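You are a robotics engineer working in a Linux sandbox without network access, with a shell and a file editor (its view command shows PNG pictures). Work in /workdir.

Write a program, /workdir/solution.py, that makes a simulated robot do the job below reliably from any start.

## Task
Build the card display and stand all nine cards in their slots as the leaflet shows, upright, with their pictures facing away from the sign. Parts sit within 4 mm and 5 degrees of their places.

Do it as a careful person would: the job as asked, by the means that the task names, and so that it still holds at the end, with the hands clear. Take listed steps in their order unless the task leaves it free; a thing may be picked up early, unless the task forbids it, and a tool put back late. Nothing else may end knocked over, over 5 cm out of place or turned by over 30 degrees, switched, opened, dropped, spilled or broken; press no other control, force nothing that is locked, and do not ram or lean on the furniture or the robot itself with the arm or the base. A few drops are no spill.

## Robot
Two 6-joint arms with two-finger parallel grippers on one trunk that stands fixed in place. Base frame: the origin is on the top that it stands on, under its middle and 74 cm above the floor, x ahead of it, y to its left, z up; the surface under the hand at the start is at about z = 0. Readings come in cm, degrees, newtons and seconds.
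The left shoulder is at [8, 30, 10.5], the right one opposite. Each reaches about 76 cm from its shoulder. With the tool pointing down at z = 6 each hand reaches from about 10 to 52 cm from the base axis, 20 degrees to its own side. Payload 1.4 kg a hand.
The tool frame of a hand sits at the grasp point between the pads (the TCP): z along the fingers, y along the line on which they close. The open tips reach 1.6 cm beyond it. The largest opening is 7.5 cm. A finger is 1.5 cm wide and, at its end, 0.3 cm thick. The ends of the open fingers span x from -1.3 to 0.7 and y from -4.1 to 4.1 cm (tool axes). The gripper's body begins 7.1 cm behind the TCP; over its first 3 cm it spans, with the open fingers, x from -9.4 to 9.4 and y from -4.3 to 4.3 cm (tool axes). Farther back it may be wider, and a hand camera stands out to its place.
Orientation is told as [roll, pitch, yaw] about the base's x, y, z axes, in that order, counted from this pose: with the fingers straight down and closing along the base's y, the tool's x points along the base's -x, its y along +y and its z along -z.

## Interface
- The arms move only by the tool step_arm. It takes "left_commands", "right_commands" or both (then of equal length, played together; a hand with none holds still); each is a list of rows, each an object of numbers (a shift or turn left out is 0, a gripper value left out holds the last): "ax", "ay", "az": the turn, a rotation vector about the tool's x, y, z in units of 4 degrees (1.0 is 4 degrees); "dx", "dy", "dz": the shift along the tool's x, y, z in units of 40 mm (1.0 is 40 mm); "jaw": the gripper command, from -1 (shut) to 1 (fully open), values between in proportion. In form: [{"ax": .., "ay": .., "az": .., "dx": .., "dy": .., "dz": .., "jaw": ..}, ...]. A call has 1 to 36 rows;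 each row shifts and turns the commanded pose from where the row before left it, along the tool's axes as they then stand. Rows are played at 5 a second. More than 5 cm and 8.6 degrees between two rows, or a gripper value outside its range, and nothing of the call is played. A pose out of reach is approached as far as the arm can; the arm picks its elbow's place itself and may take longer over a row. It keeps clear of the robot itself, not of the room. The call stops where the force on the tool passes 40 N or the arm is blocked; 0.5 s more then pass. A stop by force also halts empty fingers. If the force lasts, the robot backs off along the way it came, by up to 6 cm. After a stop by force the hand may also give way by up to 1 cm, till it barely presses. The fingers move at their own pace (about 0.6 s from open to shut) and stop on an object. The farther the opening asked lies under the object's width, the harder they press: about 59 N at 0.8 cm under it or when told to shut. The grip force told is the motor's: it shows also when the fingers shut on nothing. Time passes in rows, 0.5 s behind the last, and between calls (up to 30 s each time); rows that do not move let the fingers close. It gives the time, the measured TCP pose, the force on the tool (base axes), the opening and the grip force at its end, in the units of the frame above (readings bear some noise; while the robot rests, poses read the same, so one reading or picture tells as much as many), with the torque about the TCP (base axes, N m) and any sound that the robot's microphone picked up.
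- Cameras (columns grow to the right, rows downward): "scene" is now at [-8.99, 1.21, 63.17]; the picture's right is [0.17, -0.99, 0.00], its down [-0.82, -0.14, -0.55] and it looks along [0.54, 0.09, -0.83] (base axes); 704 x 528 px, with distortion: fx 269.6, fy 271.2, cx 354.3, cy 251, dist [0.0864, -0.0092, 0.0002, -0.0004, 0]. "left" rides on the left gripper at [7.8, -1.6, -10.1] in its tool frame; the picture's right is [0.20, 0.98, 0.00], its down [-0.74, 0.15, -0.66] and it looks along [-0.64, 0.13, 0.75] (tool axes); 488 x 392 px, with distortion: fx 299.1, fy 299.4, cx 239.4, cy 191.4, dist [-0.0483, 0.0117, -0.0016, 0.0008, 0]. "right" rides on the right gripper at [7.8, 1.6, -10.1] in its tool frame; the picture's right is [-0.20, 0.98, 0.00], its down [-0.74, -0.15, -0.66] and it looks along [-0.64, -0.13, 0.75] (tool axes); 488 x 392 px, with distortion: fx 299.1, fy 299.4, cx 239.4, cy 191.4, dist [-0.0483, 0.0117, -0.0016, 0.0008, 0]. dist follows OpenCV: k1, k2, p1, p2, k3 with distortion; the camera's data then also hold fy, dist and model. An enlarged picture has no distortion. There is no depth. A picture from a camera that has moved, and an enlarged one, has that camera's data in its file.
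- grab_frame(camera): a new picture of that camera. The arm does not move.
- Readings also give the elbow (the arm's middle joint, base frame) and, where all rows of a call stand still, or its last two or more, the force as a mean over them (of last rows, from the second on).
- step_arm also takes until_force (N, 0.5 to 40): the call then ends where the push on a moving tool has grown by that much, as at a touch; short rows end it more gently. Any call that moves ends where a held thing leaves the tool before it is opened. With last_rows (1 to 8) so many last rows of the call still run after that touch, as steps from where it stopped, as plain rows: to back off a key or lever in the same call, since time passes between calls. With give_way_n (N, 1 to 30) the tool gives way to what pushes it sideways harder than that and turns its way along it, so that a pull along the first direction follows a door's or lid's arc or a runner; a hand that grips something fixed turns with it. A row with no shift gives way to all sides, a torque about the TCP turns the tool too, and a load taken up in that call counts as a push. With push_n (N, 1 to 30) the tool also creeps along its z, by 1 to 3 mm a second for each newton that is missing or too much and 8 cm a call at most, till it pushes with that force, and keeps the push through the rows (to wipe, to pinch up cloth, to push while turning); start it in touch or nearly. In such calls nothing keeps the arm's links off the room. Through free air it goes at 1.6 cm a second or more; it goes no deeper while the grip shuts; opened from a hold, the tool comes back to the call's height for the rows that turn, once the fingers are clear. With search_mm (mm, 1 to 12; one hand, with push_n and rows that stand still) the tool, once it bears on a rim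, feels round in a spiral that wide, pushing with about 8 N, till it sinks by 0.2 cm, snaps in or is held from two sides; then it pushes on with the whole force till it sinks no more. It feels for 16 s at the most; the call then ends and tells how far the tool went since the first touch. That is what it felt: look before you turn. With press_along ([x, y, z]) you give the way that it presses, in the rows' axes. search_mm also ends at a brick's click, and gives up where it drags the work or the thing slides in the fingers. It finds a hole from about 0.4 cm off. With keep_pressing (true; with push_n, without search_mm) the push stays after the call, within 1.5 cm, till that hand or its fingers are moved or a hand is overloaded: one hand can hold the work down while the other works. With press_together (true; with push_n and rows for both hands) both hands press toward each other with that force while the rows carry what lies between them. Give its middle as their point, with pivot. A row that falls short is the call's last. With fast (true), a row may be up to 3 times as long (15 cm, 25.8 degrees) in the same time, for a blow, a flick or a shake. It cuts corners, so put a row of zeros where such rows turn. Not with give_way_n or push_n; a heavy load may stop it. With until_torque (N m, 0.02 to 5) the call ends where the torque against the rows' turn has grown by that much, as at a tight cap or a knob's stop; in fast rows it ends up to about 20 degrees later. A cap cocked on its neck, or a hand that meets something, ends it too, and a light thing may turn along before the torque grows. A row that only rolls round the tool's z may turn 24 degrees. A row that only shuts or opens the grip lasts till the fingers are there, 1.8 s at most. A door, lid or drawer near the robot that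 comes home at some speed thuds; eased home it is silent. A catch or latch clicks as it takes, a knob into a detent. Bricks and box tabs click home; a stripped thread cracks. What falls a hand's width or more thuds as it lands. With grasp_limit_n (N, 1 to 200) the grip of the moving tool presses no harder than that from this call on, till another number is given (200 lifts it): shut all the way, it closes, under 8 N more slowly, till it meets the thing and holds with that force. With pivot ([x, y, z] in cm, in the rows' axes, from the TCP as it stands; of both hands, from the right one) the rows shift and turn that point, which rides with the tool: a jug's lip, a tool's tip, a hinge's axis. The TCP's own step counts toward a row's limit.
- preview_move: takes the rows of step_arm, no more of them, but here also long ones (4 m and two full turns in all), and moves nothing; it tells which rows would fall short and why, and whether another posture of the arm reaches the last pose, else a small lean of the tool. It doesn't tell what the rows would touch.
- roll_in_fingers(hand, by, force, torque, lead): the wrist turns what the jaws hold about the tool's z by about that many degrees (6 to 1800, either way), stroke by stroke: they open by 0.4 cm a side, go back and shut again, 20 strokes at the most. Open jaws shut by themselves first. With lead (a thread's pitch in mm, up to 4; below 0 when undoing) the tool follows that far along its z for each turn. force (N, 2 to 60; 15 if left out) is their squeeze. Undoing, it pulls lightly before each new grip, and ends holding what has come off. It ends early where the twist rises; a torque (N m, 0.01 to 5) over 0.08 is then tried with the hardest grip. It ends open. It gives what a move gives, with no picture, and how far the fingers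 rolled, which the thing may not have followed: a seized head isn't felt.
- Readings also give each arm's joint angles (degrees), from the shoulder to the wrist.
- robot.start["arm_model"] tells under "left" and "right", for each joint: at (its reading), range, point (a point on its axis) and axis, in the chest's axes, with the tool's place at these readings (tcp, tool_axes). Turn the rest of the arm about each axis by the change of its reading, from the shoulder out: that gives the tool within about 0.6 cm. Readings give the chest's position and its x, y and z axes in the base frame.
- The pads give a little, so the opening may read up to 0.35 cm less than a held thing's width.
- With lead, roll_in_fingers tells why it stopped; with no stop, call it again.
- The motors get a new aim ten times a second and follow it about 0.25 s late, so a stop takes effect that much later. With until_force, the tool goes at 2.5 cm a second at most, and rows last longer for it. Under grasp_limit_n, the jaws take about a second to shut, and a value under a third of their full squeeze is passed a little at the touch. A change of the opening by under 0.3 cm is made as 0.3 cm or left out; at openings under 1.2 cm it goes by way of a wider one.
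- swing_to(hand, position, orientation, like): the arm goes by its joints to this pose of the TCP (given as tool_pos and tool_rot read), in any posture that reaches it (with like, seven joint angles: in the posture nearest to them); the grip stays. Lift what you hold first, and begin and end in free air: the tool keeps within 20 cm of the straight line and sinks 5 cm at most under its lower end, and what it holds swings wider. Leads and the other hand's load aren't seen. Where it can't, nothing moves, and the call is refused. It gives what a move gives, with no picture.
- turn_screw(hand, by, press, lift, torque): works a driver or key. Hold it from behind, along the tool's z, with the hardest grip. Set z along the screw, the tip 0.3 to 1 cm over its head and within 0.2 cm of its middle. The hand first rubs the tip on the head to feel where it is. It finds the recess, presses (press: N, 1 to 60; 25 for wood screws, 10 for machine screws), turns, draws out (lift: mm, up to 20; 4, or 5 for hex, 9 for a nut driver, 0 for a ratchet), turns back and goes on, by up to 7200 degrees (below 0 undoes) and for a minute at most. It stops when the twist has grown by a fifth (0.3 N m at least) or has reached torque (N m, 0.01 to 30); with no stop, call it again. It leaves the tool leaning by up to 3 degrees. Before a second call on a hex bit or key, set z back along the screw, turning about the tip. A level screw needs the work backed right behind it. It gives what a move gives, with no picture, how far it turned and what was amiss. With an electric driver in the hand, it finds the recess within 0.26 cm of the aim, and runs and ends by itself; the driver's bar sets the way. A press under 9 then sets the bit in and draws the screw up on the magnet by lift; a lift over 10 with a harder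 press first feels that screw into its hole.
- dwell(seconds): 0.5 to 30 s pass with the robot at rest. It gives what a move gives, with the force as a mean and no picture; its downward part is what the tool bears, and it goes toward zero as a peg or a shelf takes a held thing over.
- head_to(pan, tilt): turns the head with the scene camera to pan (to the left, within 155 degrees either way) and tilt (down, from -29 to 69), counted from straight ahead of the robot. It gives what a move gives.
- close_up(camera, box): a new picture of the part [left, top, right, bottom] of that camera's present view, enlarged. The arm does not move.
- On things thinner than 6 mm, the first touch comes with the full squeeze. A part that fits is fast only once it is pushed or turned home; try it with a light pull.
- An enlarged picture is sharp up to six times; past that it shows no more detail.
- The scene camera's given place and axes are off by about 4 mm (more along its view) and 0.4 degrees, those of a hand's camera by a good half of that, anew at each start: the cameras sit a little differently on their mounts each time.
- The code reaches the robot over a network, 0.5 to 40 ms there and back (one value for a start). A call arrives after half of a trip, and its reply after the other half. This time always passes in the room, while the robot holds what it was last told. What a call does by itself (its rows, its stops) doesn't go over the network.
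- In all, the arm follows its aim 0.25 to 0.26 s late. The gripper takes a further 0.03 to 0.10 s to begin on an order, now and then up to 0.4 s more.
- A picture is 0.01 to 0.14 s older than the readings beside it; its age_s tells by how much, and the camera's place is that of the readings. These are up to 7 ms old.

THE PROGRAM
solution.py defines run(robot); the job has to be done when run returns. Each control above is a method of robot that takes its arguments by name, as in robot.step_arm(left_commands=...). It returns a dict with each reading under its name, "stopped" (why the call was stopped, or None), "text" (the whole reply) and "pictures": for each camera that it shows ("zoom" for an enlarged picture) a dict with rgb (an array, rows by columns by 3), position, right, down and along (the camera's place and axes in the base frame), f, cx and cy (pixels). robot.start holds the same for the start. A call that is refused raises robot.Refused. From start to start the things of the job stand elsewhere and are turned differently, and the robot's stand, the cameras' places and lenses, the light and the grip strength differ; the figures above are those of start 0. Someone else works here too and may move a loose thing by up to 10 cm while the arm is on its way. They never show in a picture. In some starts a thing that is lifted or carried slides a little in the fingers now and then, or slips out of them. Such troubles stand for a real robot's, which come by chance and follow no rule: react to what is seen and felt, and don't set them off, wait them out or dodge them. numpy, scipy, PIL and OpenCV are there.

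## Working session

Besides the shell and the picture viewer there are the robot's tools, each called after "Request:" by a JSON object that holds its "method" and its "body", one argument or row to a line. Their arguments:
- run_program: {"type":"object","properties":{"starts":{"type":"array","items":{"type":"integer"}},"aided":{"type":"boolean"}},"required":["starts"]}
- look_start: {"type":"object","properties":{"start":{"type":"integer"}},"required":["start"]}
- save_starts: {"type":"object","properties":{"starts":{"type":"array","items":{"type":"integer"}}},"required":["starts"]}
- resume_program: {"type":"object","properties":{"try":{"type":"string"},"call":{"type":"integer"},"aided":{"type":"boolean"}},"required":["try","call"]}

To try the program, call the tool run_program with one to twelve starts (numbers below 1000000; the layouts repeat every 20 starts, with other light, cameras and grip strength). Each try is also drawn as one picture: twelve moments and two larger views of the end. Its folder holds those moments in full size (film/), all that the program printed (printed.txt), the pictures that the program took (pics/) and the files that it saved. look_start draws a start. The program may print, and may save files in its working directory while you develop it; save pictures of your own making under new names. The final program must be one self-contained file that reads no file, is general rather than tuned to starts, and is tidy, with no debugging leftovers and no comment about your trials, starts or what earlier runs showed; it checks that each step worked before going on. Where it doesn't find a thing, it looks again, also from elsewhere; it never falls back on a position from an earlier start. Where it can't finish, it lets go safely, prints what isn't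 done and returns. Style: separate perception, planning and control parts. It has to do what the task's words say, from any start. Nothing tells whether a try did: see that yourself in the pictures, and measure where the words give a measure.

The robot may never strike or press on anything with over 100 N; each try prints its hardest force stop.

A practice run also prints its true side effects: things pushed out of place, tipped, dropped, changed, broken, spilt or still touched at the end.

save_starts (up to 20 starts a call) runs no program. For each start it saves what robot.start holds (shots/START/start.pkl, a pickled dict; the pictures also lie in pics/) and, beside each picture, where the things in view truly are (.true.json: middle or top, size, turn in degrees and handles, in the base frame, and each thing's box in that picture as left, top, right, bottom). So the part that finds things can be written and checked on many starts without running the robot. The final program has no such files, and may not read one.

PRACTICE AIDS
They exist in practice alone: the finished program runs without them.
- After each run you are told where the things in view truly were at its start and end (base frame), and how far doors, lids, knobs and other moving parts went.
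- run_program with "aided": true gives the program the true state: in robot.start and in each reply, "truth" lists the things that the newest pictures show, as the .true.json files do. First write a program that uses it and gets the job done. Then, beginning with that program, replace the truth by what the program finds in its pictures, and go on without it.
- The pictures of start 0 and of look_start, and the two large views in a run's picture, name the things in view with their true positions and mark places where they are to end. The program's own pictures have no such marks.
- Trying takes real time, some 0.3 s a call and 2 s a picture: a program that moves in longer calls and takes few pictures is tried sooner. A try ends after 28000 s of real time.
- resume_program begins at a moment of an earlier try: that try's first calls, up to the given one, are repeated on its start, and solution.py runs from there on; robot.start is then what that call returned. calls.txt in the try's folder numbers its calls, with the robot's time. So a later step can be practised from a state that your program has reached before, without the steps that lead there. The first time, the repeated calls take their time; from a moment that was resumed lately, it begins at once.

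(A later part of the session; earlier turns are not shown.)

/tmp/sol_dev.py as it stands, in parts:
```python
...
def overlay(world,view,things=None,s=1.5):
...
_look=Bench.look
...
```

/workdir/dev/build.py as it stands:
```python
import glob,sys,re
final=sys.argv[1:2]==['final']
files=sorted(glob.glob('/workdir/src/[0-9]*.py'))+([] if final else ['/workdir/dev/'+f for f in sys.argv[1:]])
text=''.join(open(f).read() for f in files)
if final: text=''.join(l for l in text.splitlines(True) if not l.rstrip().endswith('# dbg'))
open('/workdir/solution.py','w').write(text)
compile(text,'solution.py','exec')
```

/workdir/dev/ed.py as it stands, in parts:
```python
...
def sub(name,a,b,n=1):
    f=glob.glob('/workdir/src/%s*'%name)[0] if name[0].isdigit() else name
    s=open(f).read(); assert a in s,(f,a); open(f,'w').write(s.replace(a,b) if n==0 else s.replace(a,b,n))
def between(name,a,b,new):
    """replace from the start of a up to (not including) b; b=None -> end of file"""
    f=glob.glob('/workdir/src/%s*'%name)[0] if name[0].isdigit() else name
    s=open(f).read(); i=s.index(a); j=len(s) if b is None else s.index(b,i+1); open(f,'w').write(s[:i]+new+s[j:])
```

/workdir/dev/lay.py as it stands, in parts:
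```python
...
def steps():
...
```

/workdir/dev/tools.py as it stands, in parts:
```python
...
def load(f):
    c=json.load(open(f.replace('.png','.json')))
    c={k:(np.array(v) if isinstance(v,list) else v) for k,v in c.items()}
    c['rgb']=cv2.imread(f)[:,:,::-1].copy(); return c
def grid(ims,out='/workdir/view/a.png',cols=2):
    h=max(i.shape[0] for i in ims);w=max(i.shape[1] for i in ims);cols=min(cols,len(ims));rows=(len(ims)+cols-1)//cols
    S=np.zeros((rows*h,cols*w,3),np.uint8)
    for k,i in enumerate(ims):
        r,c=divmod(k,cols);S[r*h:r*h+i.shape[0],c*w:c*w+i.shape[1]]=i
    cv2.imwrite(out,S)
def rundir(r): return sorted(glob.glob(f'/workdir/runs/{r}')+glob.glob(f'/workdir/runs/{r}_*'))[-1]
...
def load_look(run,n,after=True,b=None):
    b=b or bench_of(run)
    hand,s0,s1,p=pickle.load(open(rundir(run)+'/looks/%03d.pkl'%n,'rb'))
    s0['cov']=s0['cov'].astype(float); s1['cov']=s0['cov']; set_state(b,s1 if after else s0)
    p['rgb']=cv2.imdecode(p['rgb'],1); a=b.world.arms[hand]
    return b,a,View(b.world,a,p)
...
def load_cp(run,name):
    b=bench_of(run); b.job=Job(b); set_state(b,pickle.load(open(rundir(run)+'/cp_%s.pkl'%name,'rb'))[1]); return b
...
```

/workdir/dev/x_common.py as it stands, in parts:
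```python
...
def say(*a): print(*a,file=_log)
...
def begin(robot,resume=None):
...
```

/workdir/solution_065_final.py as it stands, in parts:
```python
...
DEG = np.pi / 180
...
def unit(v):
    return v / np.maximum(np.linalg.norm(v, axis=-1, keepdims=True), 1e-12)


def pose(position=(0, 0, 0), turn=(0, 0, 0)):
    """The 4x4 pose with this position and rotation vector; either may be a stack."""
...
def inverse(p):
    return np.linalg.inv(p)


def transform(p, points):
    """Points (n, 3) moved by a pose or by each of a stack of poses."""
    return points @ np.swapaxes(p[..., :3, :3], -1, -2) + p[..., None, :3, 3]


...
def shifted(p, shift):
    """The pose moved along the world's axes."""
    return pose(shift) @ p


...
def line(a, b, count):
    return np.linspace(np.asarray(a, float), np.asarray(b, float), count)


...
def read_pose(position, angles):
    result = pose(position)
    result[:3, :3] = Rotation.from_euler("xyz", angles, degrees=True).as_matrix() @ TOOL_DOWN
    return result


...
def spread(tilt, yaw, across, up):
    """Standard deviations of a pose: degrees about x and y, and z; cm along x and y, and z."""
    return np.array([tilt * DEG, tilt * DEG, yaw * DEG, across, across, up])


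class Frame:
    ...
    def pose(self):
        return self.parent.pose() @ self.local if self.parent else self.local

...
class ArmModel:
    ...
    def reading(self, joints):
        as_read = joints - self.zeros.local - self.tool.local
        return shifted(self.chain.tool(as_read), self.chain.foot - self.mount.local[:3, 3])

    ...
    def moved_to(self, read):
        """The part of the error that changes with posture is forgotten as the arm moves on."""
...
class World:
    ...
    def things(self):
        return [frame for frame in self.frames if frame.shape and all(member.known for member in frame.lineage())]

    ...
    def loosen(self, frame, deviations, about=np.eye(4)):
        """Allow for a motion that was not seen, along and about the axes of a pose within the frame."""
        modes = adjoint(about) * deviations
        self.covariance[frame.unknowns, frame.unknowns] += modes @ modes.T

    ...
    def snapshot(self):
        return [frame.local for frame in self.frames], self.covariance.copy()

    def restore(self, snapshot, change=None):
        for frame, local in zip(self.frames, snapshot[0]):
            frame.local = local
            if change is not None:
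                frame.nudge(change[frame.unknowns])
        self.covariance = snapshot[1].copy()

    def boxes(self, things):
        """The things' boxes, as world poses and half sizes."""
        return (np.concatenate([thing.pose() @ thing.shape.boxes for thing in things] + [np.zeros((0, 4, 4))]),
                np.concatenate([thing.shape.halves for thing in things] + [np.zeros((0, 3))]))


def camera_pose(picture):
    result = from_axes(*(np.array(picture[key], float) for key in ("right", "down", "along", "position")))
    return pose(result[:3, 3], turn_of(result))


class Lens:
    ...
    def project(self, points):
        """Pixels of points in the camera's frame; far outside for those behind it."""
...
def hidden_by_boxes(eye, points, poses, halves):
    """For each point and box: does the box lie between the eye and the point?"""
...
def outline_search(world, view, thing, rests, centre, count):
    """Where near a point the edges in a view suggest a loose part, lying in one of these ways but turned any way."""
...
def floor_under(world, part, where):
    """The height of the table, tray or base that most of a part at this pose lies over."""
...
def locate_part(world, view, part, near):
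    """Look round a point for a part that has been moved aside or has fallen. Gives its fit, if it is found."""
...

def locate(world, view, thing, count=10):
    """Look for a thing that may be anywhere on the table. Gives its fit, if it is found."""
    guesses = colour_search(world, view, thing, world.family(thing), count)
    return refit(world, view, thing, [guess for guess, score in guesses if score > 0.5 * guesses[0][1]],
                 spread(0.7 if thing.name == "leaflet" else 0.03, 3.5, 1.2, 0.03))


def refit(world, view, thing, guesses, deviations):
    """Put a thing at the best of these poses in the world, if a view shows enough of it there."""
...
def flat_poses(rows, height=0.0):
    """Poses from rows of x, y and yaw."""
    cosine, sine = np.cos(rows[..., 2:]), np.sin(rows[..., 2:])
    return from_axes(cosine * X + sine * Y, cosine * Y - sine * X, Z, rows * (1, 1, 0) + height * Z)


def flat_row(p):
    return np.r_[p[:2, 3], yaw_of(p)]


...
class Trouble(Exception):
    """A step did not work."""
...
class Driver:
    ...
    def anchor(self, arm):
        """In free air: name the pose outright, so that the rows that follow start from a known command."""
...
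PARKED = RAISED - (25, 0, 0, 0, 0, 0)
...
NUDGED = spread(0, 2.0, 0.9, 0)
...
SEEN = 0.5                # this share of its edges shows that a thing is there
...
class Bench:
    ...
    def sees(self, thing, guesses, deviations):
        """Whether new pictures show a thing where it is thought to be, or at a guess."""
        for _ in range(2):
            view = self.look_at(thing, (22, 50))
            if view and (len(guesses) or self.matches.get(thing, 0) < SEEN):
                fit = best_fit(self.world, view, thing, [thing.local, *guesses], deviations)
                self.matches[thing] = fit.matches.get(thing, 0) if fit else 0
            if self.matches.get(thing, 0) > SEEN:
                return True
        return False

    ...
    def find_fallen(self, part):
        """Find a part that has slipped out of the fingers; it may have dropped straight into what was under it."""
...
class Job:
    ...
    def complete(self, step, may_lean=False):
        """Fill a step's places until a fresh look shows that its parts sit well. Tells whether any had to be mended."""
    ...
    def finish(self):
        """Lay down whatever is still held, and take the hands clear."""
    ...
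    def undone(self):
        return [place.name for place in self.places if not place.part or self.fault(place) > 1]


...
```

```bash
cd /workdir/dev; ls ../runs/066_start182/cp_* | sed -n 14,26p | xargs -n1 basename | tr '\n' ' '; cat ../runs/065_start182/pics/573_right.json | head -c 700; cat > t116.py <<'E'
from tools import *
def views182():
    cps=sorted(glob.glob('/workdir/runs/066_start182/cp_fill*.pkl'),key=lambda f:int(os.path.basename(f)[7:-4]))
    b=load_cp('066_start182',os.path.basename(cps[6])[3:-4]); w=b.world
    b.sign.known=False
    for a in w.arms.values(): a.read=a.reading(PARKED)
    for f in sorted(glob.glob('/workdir/runs/065_start182/pics/*.png')):
        n,hand=os.path.basename(f)[:-4].split('_')
        if int(n)<569: continue
        p=load(f); a=w.arms[hand]; a.opening=0 if hand=='right' else 3.2
        a.moved_to(camera_pose(p)@inverse(a.given_camera))
        if int(n)==569: w.loosen(b.base,NUDGED)
        b.driver.picture=lambda *x,**k:p
        v,fits=sol_dev._look(b,a)
        yield n,b,v
if __name__=='__main__':
    ims=[]
    for n,b,v in views182():
        w=b.world; s=b.sign; near=np.array([58,-20.])
        g=outline_search(w,v,s,shifted(s.shape.rests,0.5*Z),near,14)
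        snap=w.snapshot(); fit=locate_part(w,v,s,near)
        print(n,'%.2f'%b.matches.get(b.base,0),[('%.2f'%sc,(x@pose(s.shape.middle))[:3,3].round(1).tolist()) for sc,x in g[:3]],fit and (fit.total,fit.overall))
        s.known=False; w.restore(snap)
        if int(n)>590: break
E
python3 t116.py
```

```text
cp_fill851.pkl cp_fill897.pkl cp_fill932.pkl cp_fill975.pkl cp_get_to_know64.pkl cp_hand_over165.pkl cp_hand_over487.pkl cp_hand_over503.pkl cp_hand_over759.pkl cp_hand_over827.pkl cp_mend1000.pkl cp_mend1026.pkl cp_mend1042.pkl {"position": [48.74, -14.38, 30.32], "right": [0.7947, -0.4003, 0.4561], "down": [-0.5428, -0.8052, 0.239], "along": [0.2715, -0.4375, -0.8572], "f": 299.1, "cx": 239.4, "cy": 191.4, "fy": 299.4, "dist": [-0.0483, 0.0117, -0.0016, 0.0008, 0], "model": "radial", "age_s": 0.03}569 0.90 [('0.20', [67.6, -8.3, 2.8]), ('0.20', [67.6, -8.3, 2.8]), ('0.17', [64.9, -5.6, 2.8])] None
571 0.90 [('0.27', [55.9, -20.0, 2.8]), ('0.27', [55.9, -20.0, 2.8]), ('0.23', [57.7, -18.5, 2.8])] (np.float64(78.0), np.float64(0.7594286260696558))
573 0.86 [('0.26', [55.9, -19.7, 1.6]), ('0.23', [55.6, -20.0, 1.6]), ('0.20', [57.4, -18.2, 1.6])] None
575 0.91 [('0.28', [55.9, -19.7, 1.6]), ('0.27', [55.9, -19.7, 1.6]), ('0.20', [67.9, -8.0, 2.8])] None
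577 0.97 [('0.24', [55.3, -20.3, 2.8]), ('0.24', [55.3, -20.3, 2.8]), ('0.24', [56.5, -19.4, 2.8])] None
579 0.92 [('0.28', [55.9, -19.7, 1.6]), ('0.25', [55.9, -19.7, 1.6]), ('0.20', [57.7, -18.2, 1.6])] None
581 0.88 [('0.28', [55.9, -19.7, 1.6]), ('0.27', [55.9, -19.7, 1.6]), ('0.20', [55.3, -21.2, 2.8])] None
583 0.93 [('0.25', [55.3, -20.6, 2.8]), ('0.25', [55.3, -20.6, 2.8]), ('0.21', [57.7, -18.5, 2.8])] None
585 0.94 [('0.31', [55.9, -19.7, 1.6]), ('0.30', [55.9, -19.7, 1.6]), ('0.22', [57.7, -18.2, 1.6])] None
587 0.91 [('0.19', [69.7, -11.0, 2.8]), ('0.19', [69.7, -11.0, 2.8]), ('0.17', [55.9, -19.7, 1.6])] None
589 0.91 [('0.26', [55.9, -20.0, 2.8]), ('0.26', [55.9, -20.0, 2.8]), ('0.21', [58.0, -18.2, 2.8])] None
591 0.90 [('0.21', [67.0, -5.0, 2.8]), ('0.21', [67.0, -5.0, 2.8]), ('0.20', [65.5, -3.5, 2.8])] None
```

```bash
cd /workdir/dev; grep -n "floor_under" ../src/*.py; cat ed.py; sed -n 1,22p ../src/00_head.py; sed -n 1,70p ../src/10_geometry.py | grep -n "^def " ; grep -c "" ../runs/060_start11*/log.txt; sed -n '/DROP/,$p' ../runs/060_start114/log.txt | cut -c1-150 | head -40
```

```text
../src/40_perception.py:751:def floor_under(world, part, where):
../src/40_perception.py:766:            guesses.append(shifted(guess, (floor_under(world, part, guess) - 0.5) * to_eye / to_eye[2]))
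import glob
def sub(name,a,b,n=1):
    f=glob.glob('/workdir/src/%s*'%name)[0] if name[0].isdigit() else name
    s=open(f).read(); assert a in s,(f,a); open(f,'w').write(s.replace(a,b) if n==0 else s.replace(a,b,n))
def between(name,a,b,new):
    """replace from the start of a up to (not including) b; b=None -> end of file"""
    f=glob.glob('/workdir/src/%s*'%name)[0] if name[0].isdigit() else name
    s=open(f).read(); i=s.index(a); j=len(s) if b is None else s.index(b,i+1); open(f,'w').write(s[:i]+new+s[j:])
"""Build the card display and stand the nine cards in it.

The program has these parts, in this order:
  geometry    rigid motions
  kit         the shapes of the parts, and the leaflet's plan
  kinematics  the arms and the room that they take
  perception  a filter that fits the shapes to the edges in the hand cameras' pictures,
              and so learns both where the parts are and how the arms' readings err
  planning    grasps, viewpoints and paths that keep clear of everything
  control     joint moves that make up for the joints' friction
  task        the steps of the leaflet, each checked before the next

Lengths are in cm. Joint angles are in degrees, other angles in radians.
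"""
import itertools

import cv2
import numpy as np
from scipy import ndimage
from scipy.optimize import linear_sum_assignment
from scipy.spatial import ConvexHull
from scipy.spatial.transform import Rotation
11:def unit(v):
15:def pose(position=(0, 0, 0), turn=(0, 0, 0)):
26:def from_axes(x, y, z, position):
34:def inverse(p):
38:def transform(p, points):
43:def turn_of(p):
47:def size_of(p):
52:def yaw_of(p):
56:def shifted(p, shift):
61:def adjoint(p):
69:def line(a, b, count):
../runs/060_start112/log.txt:622
../runs/060_start113/log.txt:608
../runs/060_start114/log.txt:406
../runs/060_start115/log.txt:307
../runs/060_start116/log.txt:1215
../runs/060_start117/log.txt:591
../runs/060_start118/log.txt:440
../runs/060_start119/log.txt:675
DROP shelf 0.77 [ 50.9  -20.49  11.58] [ 0. -0.  1.]
TROUBLE Stopped dropped shelf
  closed 0.0 of 3.6
  [313] look right z1.0 base 237/0.79 shelf 154/1.00 shelf 150/1.00 sign 92/0.98
  [315] look left z1.0 base 201/0.80 white tray 146/0.70 shelf 102/1.00 shelf 86/1.00 sign 80/0.89
  [317] look right z1.0 base 88/0.88 shelf 188/1.00 shelf 190/1.00 sign 72/1.00
  [319] look left z1.0 base 156/0.64 white tray 9/0.89X shelf 127/1.00 shelf 111/0.82 sign 89/0.77
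  [321] look right z1.0 base 129/0.92 shelf 135/0.99 shelf 133/1.00 sign 61/0.84
  [323] look left z1.0 base 170/0.92 white tray 143/0.60 shelf 119/1.00 shelf 107/1.00 sign 72/0.83
  [325] look right z1.0 base 133/0.69 shelf 162/1.00 shelf 157/0.96 sign 108/0.83
  [327] look left z1.0 base 164/0.85 shelf 116/1.00 shelf 105/0.82 sign 76/0.79
  [329] look right z1.0 base 260/0.93 shelf 171/0.96 shelf 171/0.97 sign 89/0.83
  [331] look left z1.0 base 239/0.84 white tray 109/0.66 shelf 124/1.00 shelf 120/1.00 sign 43/0.96
  [333] look right z1.0 base 150/0.84 shelf 179/0.97 shelf 173/0.98 sign 77/0.95
  [335] look left z1.0 base 70/0.84 shelf 135/1.00 shelf 121/0.81 sign 61/0.72
  [337] look right z1.0 base 184/0.91 white tray 19/0.69 shelf 155/0.98 shelf 155/0.98 sign 84/0.93
  tracked sign 0.59 0.40 -> 0.77 0.67 [ 0.17  0.06 -0.  ]
  [340] look right z1.0 base 166/0.73 white tray 22/0.93 shelf 77/0.58 sign 92/0.77
  study shelf [  9.42 -30.31]
  [342] look right z1.0 base 115/0.72 shelf 137/0.36X shelf 100/0.94 shelf 77/0.89 sign 90/0.66
  study shelf [ -0.42 -72.37]
  [344] look right z1.0 base 263/0.77 shelf 112/0.45X shelf 79/0.93 shelf 77/0.93 sign 64/0.61
  study shelf [  0.87 -94.76]
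found shelf [ 54.49 -22.13   1.38] [ 0.01  0.09 -1.  ] 0.0 was [ 51.09 -20.44  11.05] 0.0
  [346] look left z1.0 base 137/0.78 white tray 235/0.68 shelf 85/0.48X shelf 120/1.00 shelf 106/1.00 sign 86/0.92
  [348] look right z1.0 base 123/0.89 shelf 122/0.47X sign 95/0.99
  [350] look left z1.0 base 149/0.77 white tray 58/0.58 shelf 62/0.48X shelf 61/1.00 shelf 41/1.00 sign 52/0.90
  [352] look left z1.0 base 174/0.80 white tray 205/0.71 shelf 95/0.41X shelf 126/1.00 shelf 58/0.69 sign 82/0.74
  [354] look right z1.0 base 69/0.99 shelf 48/0.28X shelf 30/0.83 shelf 30/0.90
  [356] look right z1.0 shelf 216/0.38X
  study shelf [-14.92 -10.29]
  [358] look right z1.0 shelf 211/0.35X shelf 14/1.00 sign 21/0.10X
  study shelf [-37.46 -31.48]
  [360] look right z1.0 shelf 259/0.29X
  study shelf [-77.88 -72.21]
  [362] look right z1.0 shelf 134/0.35X shelf 13/1.00 shelf 18/1.00
found shelf [ 53.92 -48.09   1.63] [-0.    0.99  0.12] 0.0 was [ 51.09 -20.44  11.05] 0.0
  [365] look left z1.0 base 163/0.82 shelf 31/0.31X
  [368] look left z1.0 white tray 287/0.73
  [371] look left z1.0 base 37/0.85 white tray 435/0.90 shelf 163/0.40X
```

```bash
cd /workdir/dev; python3 - <<'E'
from ed import *
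between('40','def floor_under(','def locate(world','''def floors_under(world, part, where):
    """Points of the table, and of the low things on it, that lie under a part at this pose."""
    skin, sky = transform(where, part.shape.skin), 99999 * Z
    points = np.stack(np.meshgrid(*(np.arange(skin[:, k].min(), skin[:, k].max(), 0.25) for k in (0, 1)), 0.0), -1)
    points = points.reshape(-1, 3)
    points = points[hidden_by_boxes(sky, points, where @ part.shape.boxes, np.abs(part.shape.halves - 0.25)).any(1)]
    poses, halves = world.boxes([thing for thing in world.things() if thing is not part])
    tops = poses[:, 2, 3] + np.sum(np.abs(poses[:, 2, :3]) * halves, 1)
    low = tops < HIGHEST_PROP
    points[:, 2] = (hidden_by_boxes(sky, points, poses[low], halves[low]) * tops[low]).max(1, initial=0)
    return points


def resting_poses(world, part, seen, eye):
    """How a part that looks as if at this level pose may truly lie: flat on what is under it, or propped up on it."""
    skin, middle = transform(seen, part.shape.skin), (seen @ pose(part.shape.middle))[:3, 3]
    bottom, top = (np.r_[middle[:2], height] for height in (skin[:, 2].min(), skin[:, 2].max()))
    ray = (eye - top) / (eye - top)[2]

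    def lying(height, normal):
        where = pose(np.r_[middle[:2], height], np.cross(Z, normal)) @ shifted(seen, -bottom)
        change = transform(where @ inverse(seen), top[None])[0] - top
        return shifted(where, change[2] * ray - change)

    flat = propped = lying(np.percentile(floors_under(world, part, seen)[:, 2], 60), Z)
    for _ in range(2):
        floors = floors_under(world, part, propped) - (propped @ pose(part.shape.middle))[:3, 3] * (1, 1, 0)
        height, *slopes = linprog(X, -np.c_[np.ones(len(floors)), floors[:, :2]], -floors[:, 2], bounds=(-0.7, 9)).x
        propped = lying(height, unit(Z - np.r_[slopes, 0]))
    return [flat] if np.abs(transform(propped, part.shape.skin) - transform(flat, part.shape.skin)).max() < 0.3 else [flat, propped]


def locate_part(world, view, part, near):
    """Look round a point for a part that has been moved aside or has fallen. Gives its fit, if it is found."""
    last, shape = part.pose(), part.shape
    outlines = [seen for _, seen in outline_search(world, view, part, shifted(shape.rests, 0.5 * Z), near, 14)
                if abs(seen[2, 0]) > 0.5 or seen[:3, 0] @ last[:3, 0] > 0]    # a sign rolls; it does not turn end for end
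    homes = [(parent.pose() @ local if parent else local, depth) for parent, local, depth in part.homes]
    guesses = [home for home, _ in homes] + [guess @ twin for seen in outlines[:6] for twin in shape.twins
                                             for guess in resting_poses(world, part, seen, view.camera.pose()[:3, 3])]
    fit = refit(world, view, part, guesses, FALLEN)
    if fit:
        part.depth = max([depth for home, depth in homes if np.abs(part.pose() - home).max() < 0.7], default=0.0)
    return fit


''')
sub('40','def floors_under(','HIGHEST_PROP, FALLEN = 5.2, spread(3.5, 2.5, 0.6, 0.35)\n\n\ndef floors_under(')
sub('40','bounds=(-0.7, 9)','bounds=[(0, None), (-0.7, 0.7), (-0.7, 0.7)]')
sub('00','import linear_sum_assignment','import linear_sum_assignment, linprog')
E
cat > t117.py <<'E'
from t116 import *
import re
def show(s): 
    m=s.pose()@pose(s.shape.middle); return '%s %s'%(m[:3,3].round(1),m[2,:3].round(2))
for n,b,v in views182():
    w=b.world; s=b.sign; near=np.array([58,-20.])
    snap=w.snapshot(); t=time.time(); fit=locate_part(w,v,s,near)
    print(n,fit and ('%d/%.2f'%(fit.total,fit.overall),show(s)),'%.1fs'%(time.time()-t))
    s.known=False; w.restore(snap)
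    if int(n)>590: break
E
python3 t117.py
```

```text
569 None 1.9s
571 ('78/0.75', '[ 55.9 -20.4   1.9] [ 0.06 -0.05  1.  ]') 1.6s
573 ('113/0.90', '[ 55.7 -20.1   1.5] [ 0.02 -0.98  0.22]') 1.7s
575 ('86/0.94', '[ 55.7 -20.2   1.4] [-0.03  0.98 -0.21]') 1.9s
577 ('81/0.83', '[ 57.6 -19.    1.8] [ 0.   -0.86  0.51]') 1.7s
579 ('111/0.94', '[ 55.7 -20.1   1.9] [ 0.01 -0.95  0.3 ]') 2.0s
581 ('91/0.88', '[ 55.8 -20.1   1.3] [-0.04 -0.98  0.19]') 1.7s
583 ('77/0.74', '[ 56.1 -20.4   1.8] [-0.04  0.97  0.22]') 1.7s
585 ('85/0.97', '[ 55.7 -20.2   1.9] [ 0.01  0.93 -0.36]') 1.9s
587 ('63/0.94', '[ 55.9 -19.9   1.7] [ 0.02  0.96 -0.27]') 1.9s
589 None 1.3s
591 None 1.8s
```

```bash
cd /workdir/dev; cat > t118.py <<'E'
from t116 import *
def show(s): 
    m=s.pose()@pose(s.shape.middle); return '%s %d'%(m[:3,3].round(1),np.arccos(abs(m[2,1]))/DEG)
sol_dev.say=lambda *a:None
for first in map(int,sys.argv[1:]):
    out=[]
    for n,b,v in views182():
        w=b.world; s=b.sign
        if int(n)==first:
            fit=locate_part(w,v,s,np.array([58,-20.])); out.append(fit and 'found %.2f %s'%(fit.overall,show(s)))
        elif int(n)>first and s.known: out.append('%.2f %s'%(b.matches.get(s,0),show(s)))
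        if int(n)>=first+8: break
    print(first,' | '.join(map(str,out)))
E
python3 t118.py 571 573 575 577 579 581
```

```text
571 found 0.75 [ 55.9 -20.4   1.9] 87 | 0.00 [ 55.9 -20.4   1.9] 87 | 0.00 [ 55.9 -20.4   1.9] 87 | 0.64 [ 55.9 -20.4   1.8] 87 | 0.00 [ 56.  -20.4   1.8] 87
573 found 0.90 [ 55.7 -20.1   1.5] 12 | 0.94 [ 55.7 -20.1   1.5] 13 | 0.00 [ 55.7 -20.1   1.5] 13 | 0.64 [ 55.8 -20.1   1.6] 13 | 0.93 [ 55.8 -20.2   1.6] 13
575 found 0.94 [ 55.7 -20.2   1.4] 12 | 0.00 [ 55.8 -20.1   1.4] 12 | 0.62 [ 55.7 -20.1   1.6] 12 | 0.94 [ 55.7 -20.1   1.6] 13 | 0.00 [ 55.7 -20.1   1.6] 13
577 found 0.83 [ 57.6 -19.    1.8] 30 | 0.89 [ 55.8 -20.2   1.9] 28 | 0.69 [ 55.8 -20.2   1.9] 27 | 0.68 [ 55.8 -20.2   2. ] 27 | 0.68 [ 55.8 -20.2   2. ] 27
579 found 0.94 [ 55.7 -20.1   1.9] 17 | 0.96 [ 55.7 -20.1   1.9] 17 | 0.69 [ 55.7 -20.1   2. ] 17 | 0.93 [ 55.7 -20.1   2. ] 17 | 0.95 [ 55.7 -20.1   2. ] 17
581 found 0.88 [ 55.8 -20.1   1.3] 11 | 0.00 [ 55.8 -20.1   1.3] 11 | 0.90 [ 55.7 -20.1   1.3] 11 | 0.92 [ 55.7 -20.1   1.4] 11 | 0.00 [ 55.7 -20.1   1.4] 11
```

```bash
cd /workdir/dev; cat > t119.py <<'E'
from t116 import *
sol_dev.say=lambda *a:None
ims=[]
for first in (577,579):
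    for n,b,v in views182():
        w=b.world; s=b.sign
        if int(n)==first: fit=locate_part(w,v,s,np.array([58,-20.]))
        if int(n) in (579,583,585) :
            im=overlay(w,v,[s],3.0); P=transform(b.green_tray.pose(),line(np.array([-15.4,-16.1,1.2]),np.array([15.4,-16.1,1.2]),60))
            for p in v.project(transform(inverse(v.camera.pose()),P)): cv2.circle(im,tuple(np.rint((p+.5)*3).astype(int)),2,(255,255,0),-1)
            c=np.clip(v.project(transform(inverse(v.camera.pose()),(s.pose()@pose(s.shape.middle))[None,:3,3]))[0]*3,(220,330),None).astype(int)
            ims.append(im[c[1]-330:c[1]+330,c[0]-220:c[0]+220])
        if int(n)>=585: break
    print(flat_row(b.green_tray.pose())/[1,1,DEG],transform(inverse(b.green_tray.pose()),(s.pose()@pose(s.shape.middle))[None,:3,3]))
grid(ims,cols=3)
E
python3 t119.py
```

```text
[  69.5   -30.93 -139.84] [[  3.57 -17.04   2.16]]
[  69.52  -30.93 -139.82] [[  3.58 -17.2    2.15]]
```

View /workdir/view/a.png

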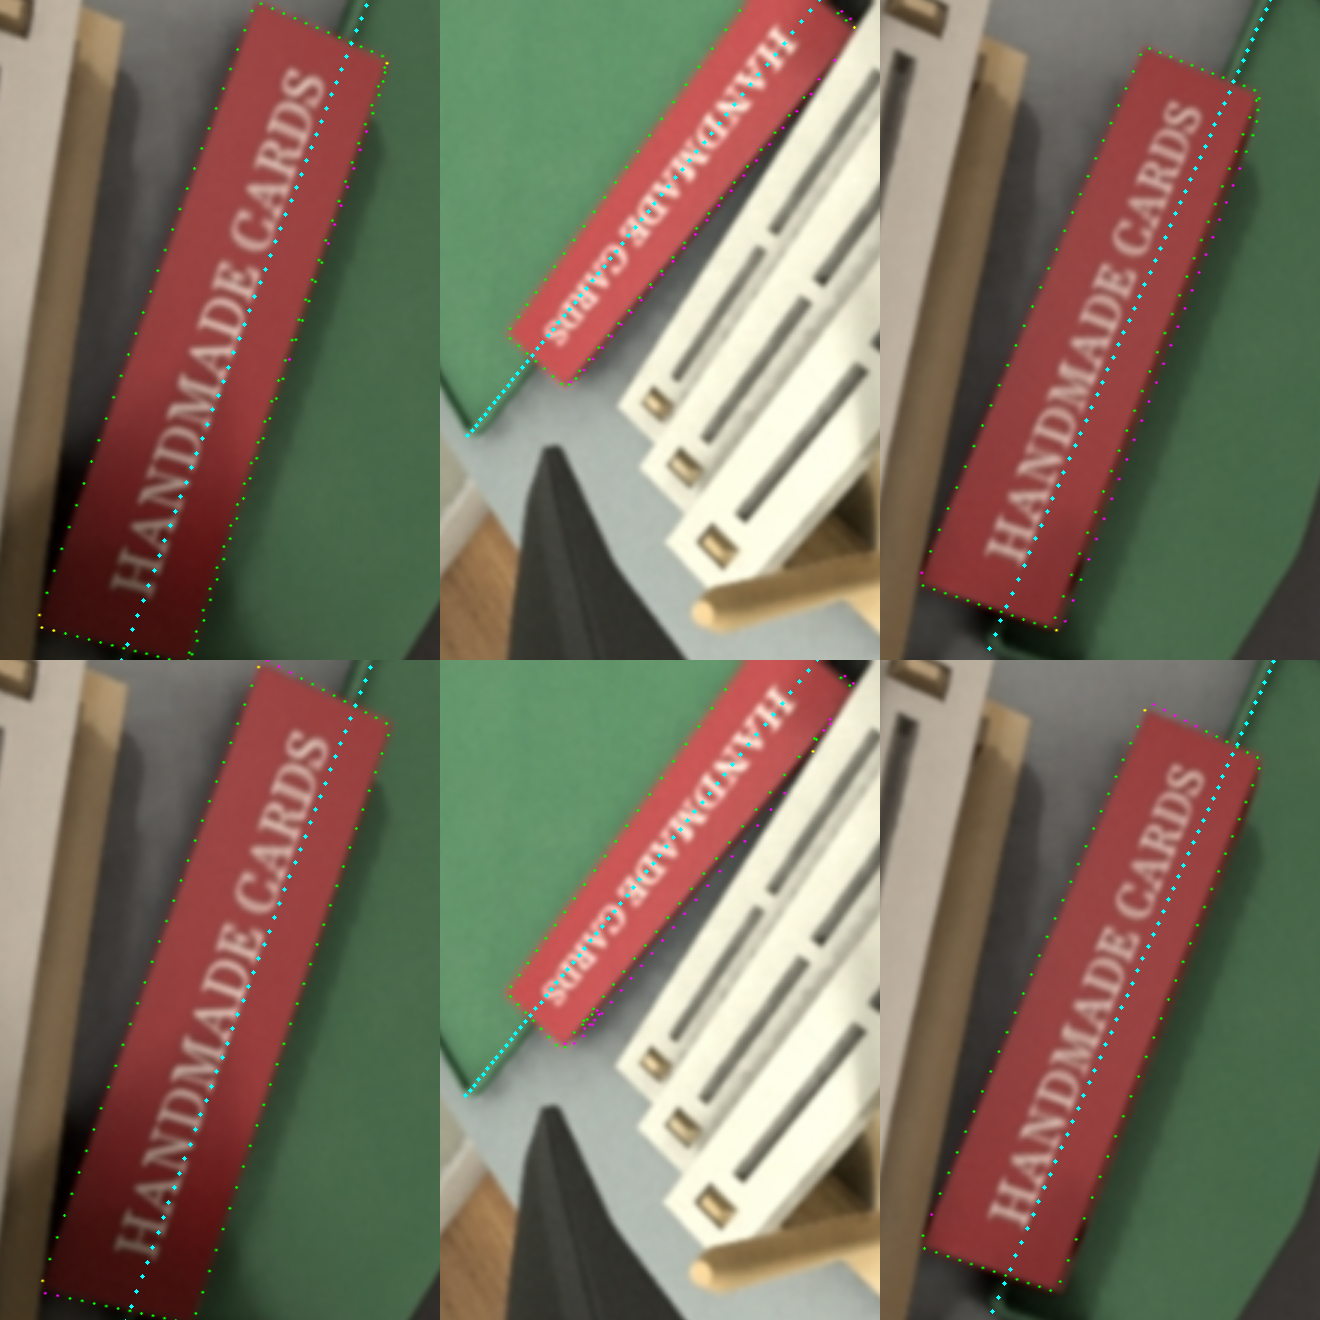

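```bash
cd /workdir/dev; cat > t120.py <<'E'
from tools import *
import re
sol_dev.say=lambda *a:None
def show(s):
    m=s.pose()@pose(s.shape.middle); return '(%.1f %.1f %.1f|%.2f %.2f %.2f)'%(*m[:3,3],*m[2,:3])
def cases():
    for run in sorted(glob.glob('/workdir/runs/060_start*')):
        L=open(run+'/log.txt').read().split('\n'); run=os.path.basename(run)
        for i,l in enumerate(L):
            if l.startswith('DROP'):
                ns=[]
                for m in L[i+1:]:
                    if re.match(r'  study|plan|DROP',m): break
                    g=re.match(r'  \[(\d+)\] look',m)
                    if g: ns.append(int(g.group(1)))
                yield run,l,ns[:-1]
if __name__=='__main__':
  for k,(run,l,ns) in enumerate(cases()):
    if len(ns)<int(sys.argv[1]) or k%2!=int(sys.argv[2]): continue
    out=[]
    for n in ns[:7]:
        b,a,v=load_look(run,n,after=False); w=b.world
        P=[f for f in w.frames if f.shape and not f.known]
        if not P: out.append('known'); continue
        s=P[0]; b.driver.picture=lambda *x,**k:pickle_pic
        hand,s0,s1,pickle_pic=pickle.load(open(rundir(run)+'/looks/%03d.pkl'%n,'rb')); pickle_pic['rgb']=cv2.imdecode(pickle_pic['rgb'],1)
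        v,_=sol_dev._look(b,a)
        fit=locate_part(w,v,s,s.pose()[:2,3])
        out.append('%d/%.2f%s'%(fit.total,fit.overall,show(s)) if fit else '-')
    print(run[4:],l[:15],len(ns),' '.join(out),flush=True)
E
(python3 t120.py 2 0 > /tmp/a0.txt &  python3 t120.py 2 1 > /tmp/a1.txt; wait); cat /tmp/a0.txt /tmp/a1.txt | sort
```

```text
start112 DROP sign 0.52  2 - 76/0.99(58.6 -14.1 0.9|0.01 1.00 -0.03)
start114 DROP shelf 0.77 13 71/0.97(54.8 -22.3 0.7|-0.05 0.30 -0.95) 79/1.00(54.4 -22.8 1.3|-0.01 0.55 -0.84) - - - - -
start118 DROP shelf 0.38 2 139/0.87(60.1 -24.2 5.8|-0.01 -0.02 1.00) 165/0.73(43.6 -18.0 8.0|-0.06 0.12 0.99)
start119 DROP shelf 0.67 4 123/1.00(55.4 -19.5 1.2|0.02 0.35 -0.94) - 75/0.83(55.4 -19.6 0.8|0.02 0.18 -0.98) 92/0.99(55.4 -19.3 1.1|-0.02 0.15 -0.99)
start119 DROP sign 0.50  23 - - - - - - -
```

```bash
cd /workdir/dev; python3 - <<'E'
from ed import *
between('40','HIGHEST_PROP, FALLEN','def locate(world','''HIGHEST_PROP = 5.2
FALLEN = spread(3.0, 2.5, 0.6, 0.35)
PROPPED = np.array([8 * DEG, 0, 0, 0, 0.3, 0.3])      # one picture leaves it open how far a propped part has rolled


def floors_under(world, part, where):
    """Points of the table, and of the low things on it, that lie under a part at this pose."""
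    skin, sky = transform(where, part.shape.skin), 99999 * Z
    grid = np.meshgrid(*(np.arange(skin[:, k].min(), skin[:, k].max(), 0.25) for k in (0, 1)), 0.0)
    points = np.stack(grid, -1).reshape(-1, 3)
    points = points[hidden_by_boxes(sky, points, where @ part.shape.boxes, np.abs(part.shape.halves - 0.25)).any(1)]
    poses, halves = world.boxes([thing for thing in world.things() if thing is not part])
    tops = poses[:, 2, 3] + np.sum(np.abs(poses[:, 2, :3]) * halves, 1)
    low = tops < HIGHEST_PROP
    points[:, 2] = (hidden_by_boxes(sky, points, poses[low], halves[low]) * tops[low]).max(1, initial=0)
    return points


def resting_poses(world, part, seen, eye):
    """How a part that looks as if at this level pose may truly lie: flat on what is under it, or propped up on it."""
    skin, middle = transform(seen, part.shape.skin), transform(seen, part.shape.middle[None])[0] * (1, 1, 0)
    bottom, top = middle + skin[:, 2].min() * Z, middle + skin[:, 2].max() * Z

    def lying(height, slopes):
        move = pose(middle + height * Z, np.cross(np.r_[slopes, 0], Z)) @ pose(-bottom)
        change = transform(move, top[None])[0] - top
        return shifted(move @ seen, change[2] * (eye - top) / (eye - top)[2] - change)

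    flat = propped = lying(np.percentile(floors_under(world, part, seen)[:, 2], 60), (0, 0))
    for _ in range(2):
        x, y, z = (floors_under(world, part, propped) - transform(propped, part.shape.middle[None]) * (1, 1, 0)).T
        lowest_plane = linprog(Z, -np.c_[x, y, np.ones(len(z))], -z, bounds=[(-0.6, 0.6), (-0.6, 0.6), (0, None)]).x
        propped = lying(lowest_plane[2], lowest_plane[:2])
    return [flat, propped] if np.abs(transform(propped - flat, part.shape.skin)).max() > 0.3 else [flat]


def locate_part(world, view, part, near):
    """Look round a point for a part that has been moved aside or has fallen. Gives its fit, if it is found."""
    last, shape, eye = part.pose(), part.shape, view.camera.pose()[:3, 3]
    outlines = [seen for _, seen in outline_search(world, view, part, shifted(shape.rests, 0.5 * Z), near, 14)
                if abs(seen[2, 0]) > 0.5 or seen[:3, 0] @ last[:3, 0] > 0]      # a sign rolls, but keeps its heading
    homes = [(parent.pose() @ local if parent else local, depth) for parent, local, depth in part.homes]
    guesses = [where @ twin for seen in outlines[:6] for where in resting_poses(world, part, seen, eye)
               for twin in shape.twins]
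    fit = refit(world, view, part, [home for home, _ in homes] + guesses, FALLEN)
    if fit:
        part.depth = max([depth for home, depth in homes if np.abs(part.pose() - home).max() < 0.7], default=0.0)
        if shape.long_axis is X and np.abs(part.pose()[2, :3]).max() < np.cos(5 * DEG):
            world.loosen(part, PROPPED, pose(shape.middle))
    return fit


''')
E
grep -n "def transform" -A3 ../src/10_geometry.py; python3 t118.py 571 573 575 577 579 581
```

```text
38:def transform(p, points):
39-    """Points (n, 3) moved by a pose or by each of a stack of poses."""
40-    return points @ np.swapaxes(p[..., :3, :3], -1, -2) + p[..., None, :3, 3]
41-
571 found 0.76 [ 55.9 -20.4   1.9] 87 | 0.00 [ 55.9 -20.4   1.9] 87 | 0.00 [ 55.9 -20.4   1.9] 87 | 0.65 [ 56.  -20.4   1.8] 88 | 0.00 [ 56.  -20.4   1.8] 88
573 found 1.00 [ 55.8 -20.1   1.8] 20 | 0.98 [ 55.7 -20.1   1.9] 19 | 0.75 [ 55.7 -20.1   2. ] 20 | 0.94 [ 55.7 -20.1   2. ] 20 | 0.98 [ 55.7 -20.1   2. ] 20
575 found 0.92 [ 55.7 -20.2   1.4] 11 | 0.76 [ 55.8 -20.2   1.8] 23 | 0.98 [ 55.8 -20.2   1.9] 24 | 0.72 [ 55.8 -20.1   1.9] 23 | 0.69 [ 55.8 -20.2   1.9] 23
577 found 0.84 [ 57.6 -19.    1.8] 30 | 0.98 [ 55.8 -20.2   1.9] 25 | 0.70 [ 55.8 -20.2   1.9] 24 | 0.69 [ 55.8 -20.2   2. ] 24 | 0.70 [ 55.8 -20.2   2. ] 24
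579 found 0.96 [ 55.7 -20.1   1.9] 19 | 0.96 [ 55.8 -20.2   1.9] 24 | 0.94 [ 55.8 -20.2   2.1] 29 | 0.58 [ 55.8 -20.2   2.1] 28 | 0.58 [ 55.8 -20.2   2. ] 27
581 found 0.88 [ 55.7 -20.1   1.3] 10 | 0.86 [ 56.  -20.4   1.7] 30 | 0.56 [ 55.8 -20.2   1.9] 29 | 0.00 [ 55.8 -20.2   1.9] 29 | 0.96 [ 55.8 -20.3   2. ] 30
```

```bash
cd /workdir/dev; python3 - <<'E'
from ed import *
sub('70','''                    if self.matches.get(thing, 0) > SEEN:
                        return
        raise Trouble(f"the {thing.name} is not to be found")''','''                    thing.known = self.matches.get(thing, 0) > SEEN
                    if thing.known:
                        return
        raise Trouble(f"the {thing.name} is not to be found")''')
E
cat > x_d.py <<'E'


def run(robot):
    import traceback,glob
    now=robot.start
    cps=sorted(glob.glob('/workdir/runs/066_start182/cp_fill*.pkl'),key=lambda f:int(os.path.basename(f)[7:-4]))
    b=begin(robot,('066_start182',os.path.basename(cps[6])[3:-4])); j=b.job; w=b.world
    for h,a in w.arms.items():
        a.moved_to(read_pose(now[h+'_tool_pos'],now[h+'_tool_rot'])); a.opening=now[h+'_width']; b.driver.anchor(a)
    b.base.local=flat_poses(np.array([40.9,-16.0,52*DEG])); w.loosen(b.base,0.5*NUDGED)
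    s=b.sign; s.homes.append((None,s.local,0.0)); s.local=shifted(s.local,(-3,2,8)); s.known=False
    try:
        b.find_fallen(s)
        j.complete(j.steps[5],may_lean=True)
    except Exception: say(traceback.format_exc()); print(traceback.format_exc()[-300:])
    j.finish(); print(j.undone()[:1])
E
python3 build.py x_common.py x_d.py
```

```text
(no output)
```

Request:
{"method": "resume_program", "body": {
  "try": "065_start182",
  "call": 517
}}

```text
start 182: the program ran to its end; ended at 1197 s after 93 calls; force stops 0; side effects: none; picture: runs/067_start182/film.png
truly, at the start (base frame, cm): display base middle [42.0, -10.4, 2.5], turned 139.0 degrees; stepped side middle [22.6, 22.3, 6.2], turned 135.0 degrees; sign post middle [10.3, 9.4, 10.5], turned 135.0 degrees; stepped side middle [19.7, 25.1, 6.2], turned 135.0 degrees; sign post middle [10.5, 15.6, 10.5], turned 135.0 degrees; display sign middle [61.3, -21.2, 2.8], turned -140.0 degrees; card shelf middle [73.7, -35.9, 1.3], turned -140.0 degrees; red tree card middle [24.7, 15.1, 5.0], turned 135.0 degrees; blue star card middle [29.1, 7.0, 5.0], turned 135.0 degrees; yellow bauble card middle [17.1, 7.5, 5.0], turned 135.0 degrees; card shelf middle [69.4, -30.8, 1.3], turned -140.0 degrees; green heart card middle [36.7, 14.6, 5.0], turned 135.0 degrees; pink snowman card middle [28.6, 18.9, 5.0], turned 135.0 degrees; purple wreath card middle [32.9, 10.8, 5.0], turned 135.0 degrees; card shelf middle [65.2, -25.8, 1.3], turned -140.0 degrees; orange gift card middle [25.2, 3.2, 5.0], turned 135.0 degrees
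truly, at the end (base frame, cm): display base middle [40.9, -16.0, 2.5], turned 52.0 degrees; stepped side middle [49.7, -7.6, 6.3], turned 52.0 degrees; sign post middle [40.2, -4.6, 12.2], turned 37.0 degrees; stepped side middle [34.8, -26.4, 6.3], turned 52.0 degrees; sign post middle [29.7, -18.0, 12.2], turned -11.0 degrees; display sign middle [34.9, -11.3, 21.9], turned 52.0 degrees; card shelf middle [38.7, -14.2, 10.8], turned -128.0 degrees; red tree card middle [24.7, 15.3, 5.0], turned 135.0 degrees; blue star card middle [29.0, 7.2, 5.0], turned 135.0 degrees; yellow bauble card middle [17.0, 7.7, 5.0], turned 135.0 degrees; card shelf middle [42.3, -17.0, 7.8], turned -128.0 degrees; green heart card middle [36.6, 14.9, 5.0], turned 135.0 degrees; pink snowman card middle [28.5, 19.2, 5.0], turned 135.0 degrees; purple wreath card middle [32.8, 11.0, 5.0], turned 135.0 degrees; card shelf middle [45.8, -19.7, 4.8], turned -128.0 degrees; orange gift card middle [25.2, 3.4, 5.0], turned 135.0 degrees
['red card']
```

```bash
cd /workdir; grep -E "TROUBLE|^found|study|^plan|in hand|closed|sits|approach" runs/067_start182/log.txt | cut -c1-220
```

```text
  study sign [50.38 53.9 ]
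  study sign [110.08 119.71]
  study sign [165.98 175.62]
found sign [ 57.18 -21.86   2.87] [ 0.01  0.9  -0.43] 0.0 was [ 58.41 -19.34   8.31] 0.8466953657408981
plan sign -5.49 [('right', array([-3.  ,  1.2 ,  2.25]), array([-0.41, -0.91,  0.  ])), ('left', array([3. , 0. , 2.2]), array([-0.41,  0.  ,  0.91])), ('right', array([-3. ,  0. ,  2.2]), array([ 0.67,  0.  , -0.74]))]
  approach right sign way 20 moved [-0.01  0.01  0.  ] match 1.0
  closed 4.44 of 4.5
  in hand sign 0.9740471057593822 [ 0.04 -0.    0.04] [ 0.17  0.16 -0.06]
  in hand sign 0.9973412677645683 [ 0.02 -0.    0.05] [ 0.11 -1.83 -0.05]
  approach left sign way 20 moved [ 0.05 -0.03  0.  ] match 0.7910216718266252
  closed 2.17 of 2.2
  in hand sign 1.0 [-0.07  0.01  0.15] [-1.72 -1.44 -0.79]
  in hand sign 0.9230769230769231 [-0.    0.01  0.  ] [-0.15  0.32 -0.12]
  approach right sign way 20 moved [0.33 0.16 0.1 ] match 0.6697118408599142
  closed 2.17 of 2.2
  in hand sign 0.8155895796205316 [0.02 0.   0.23] [ 0.31  1.27 -0.06]
  in hand sign 0.921917067952903 [-0.06 -0.   -0.1 ] [ 0.18 -0.89 -0.05]
  in hand sign 0.9348089600481638 [ 0.    0.   -0.01] [-0.02  0.04 -0.02]
  sits sign 0.78 [ 0.02 -0.01  0.  ] [-0.13 -0.14  0.51]
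  sits left side 0.73 [0.   0.06 0.01] [ 0.09 -0.04  0.05]
  sits right side 0.83 [0.01 0.09 0.01] [ 0.23 -0.01  0.08]
  sits front shelf 1.00 [0.04 0.09 0.  ] [-0.03 -0.04  0.02]
  sits middle shelf 0.93 [0.05 0.04 0.  ] [ 0.07 -0.05  0.07]
  sits back shelf 0.96 [0.04 0.04 0.01] [-0.2  -0.11 -0.15]
  sits left post 0.38 [0.   0.06 0.1 ] [ 0.  0. -0.]
  sits right post 1.00 [-0.01  0.04  0.1 ] [ 0.14 -0.1  -0.  ]
  sits sign 0.78 [ 0.02 -0.01  0.  ] [-0.13 -0.14  0.51]
```

```bash
cd /workdir; grep -B1 -h "^found" runs/060_start*/log.txt runs/05*_start*/log.txt runs/06[24]_start*/log.txt | grep study | cut -c3-60 | tr '\n' ';'; echo; tail -qn1 runs/060_start*/printed.txt; sed -n '/DROP/,$p' runs/060_start115/log.txt | grep -E "TROUBLE|^found|^plan|closed|sits" | cut -c1-170 | head -20
```

```text
study shelf [ -6.12 -73.56];study shelf [  8.2  -80.58];study shelf [234.48 138.94];study sign [105.88  97.78];study shelf [162.38  86.73];study shelf [156.82 101.88];study shelf [  4.91 -23.15];study sign [134.37 113.07];study shelf [  0.87 -94.76];study shelf [-53.94 -62.99];study shelf [ -39.79 -150.39];study shelf [274.56 144.52];study shelf [246.39 118.24];study shelf [183.26 111.69];study shelf [135.21  55.53];study sign [121.78 120.73];study shelf [173.12  58.48];study shelf [280.7  157.41];study shelf [143.84  74.47];study sign [121.36 101.21];study shelf [251.35 143.04];study shelf [212.05 126.27];study shelf [ -42.45 -156.44];study shelf [141.26  91.02];study shelf [119.43  28.47];study shelf [192.77  74.75];study shelf [178.7   63.74];study shelf [246.11 113.56];study shelf [180.36  66.23];study side [170.75];study shelf [ -8.3  -59.18];study shelf [ -70.46 -140.98];study side [78.79];study side [125.99];study shelf [266.48 145.73];study shelf [322.18 211.47];
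4 drops []
4 drops []
1 drops ['front shelf', 'middle shelf', 'back shelf', 'left post', 'right post', 'sign']
1 drops ['front shelf', 'middle shelf', 'back shelf', 'left post', 'right post', 'sign']
4 drops ['sign']
4 drops ['sign']
2 drops ['middle shelf', 'back shelf', 'left post', 'right post', 'sign']
4 drops ['sign']
TROUBLE Stopped dropped shelf
  closed 0.0 of 3.6
found shelf [ 55.82 -20.9   -0.12] [ 0.   -0.03  1.  ] 0.0 was [ 57.33 -22.15  15.19] 0.8923679853186888
plan front shelf -inf []
plan front shelf -inf []
TROUBLE Trouble there is no way to bring the front shelf
plan front shelf -inf []
TROUBLE Trouble there is no way to bring the front shelf
plan front shelf -inf []
TROUBLE Trouble there is no way to bring the front shelf
plan front shelf -inf []
TROUBLE Trouble there is no way to bring the front shelf
plan front shelf -inf []
TROUBLE Trouble there is no way to bring the front shelf
plan front shelf -inf []
TROUBLE Trouble there is no way to bring the front shelf
plan front shelf -inf []
  sits left side 0.67 [-0.02  0.07  0.  ] [ 0.25  0.06 -0.08]
  sits right side 0.79 [0.02 0.12 0.  ] [ 0.29  0.1  -0.32]
```

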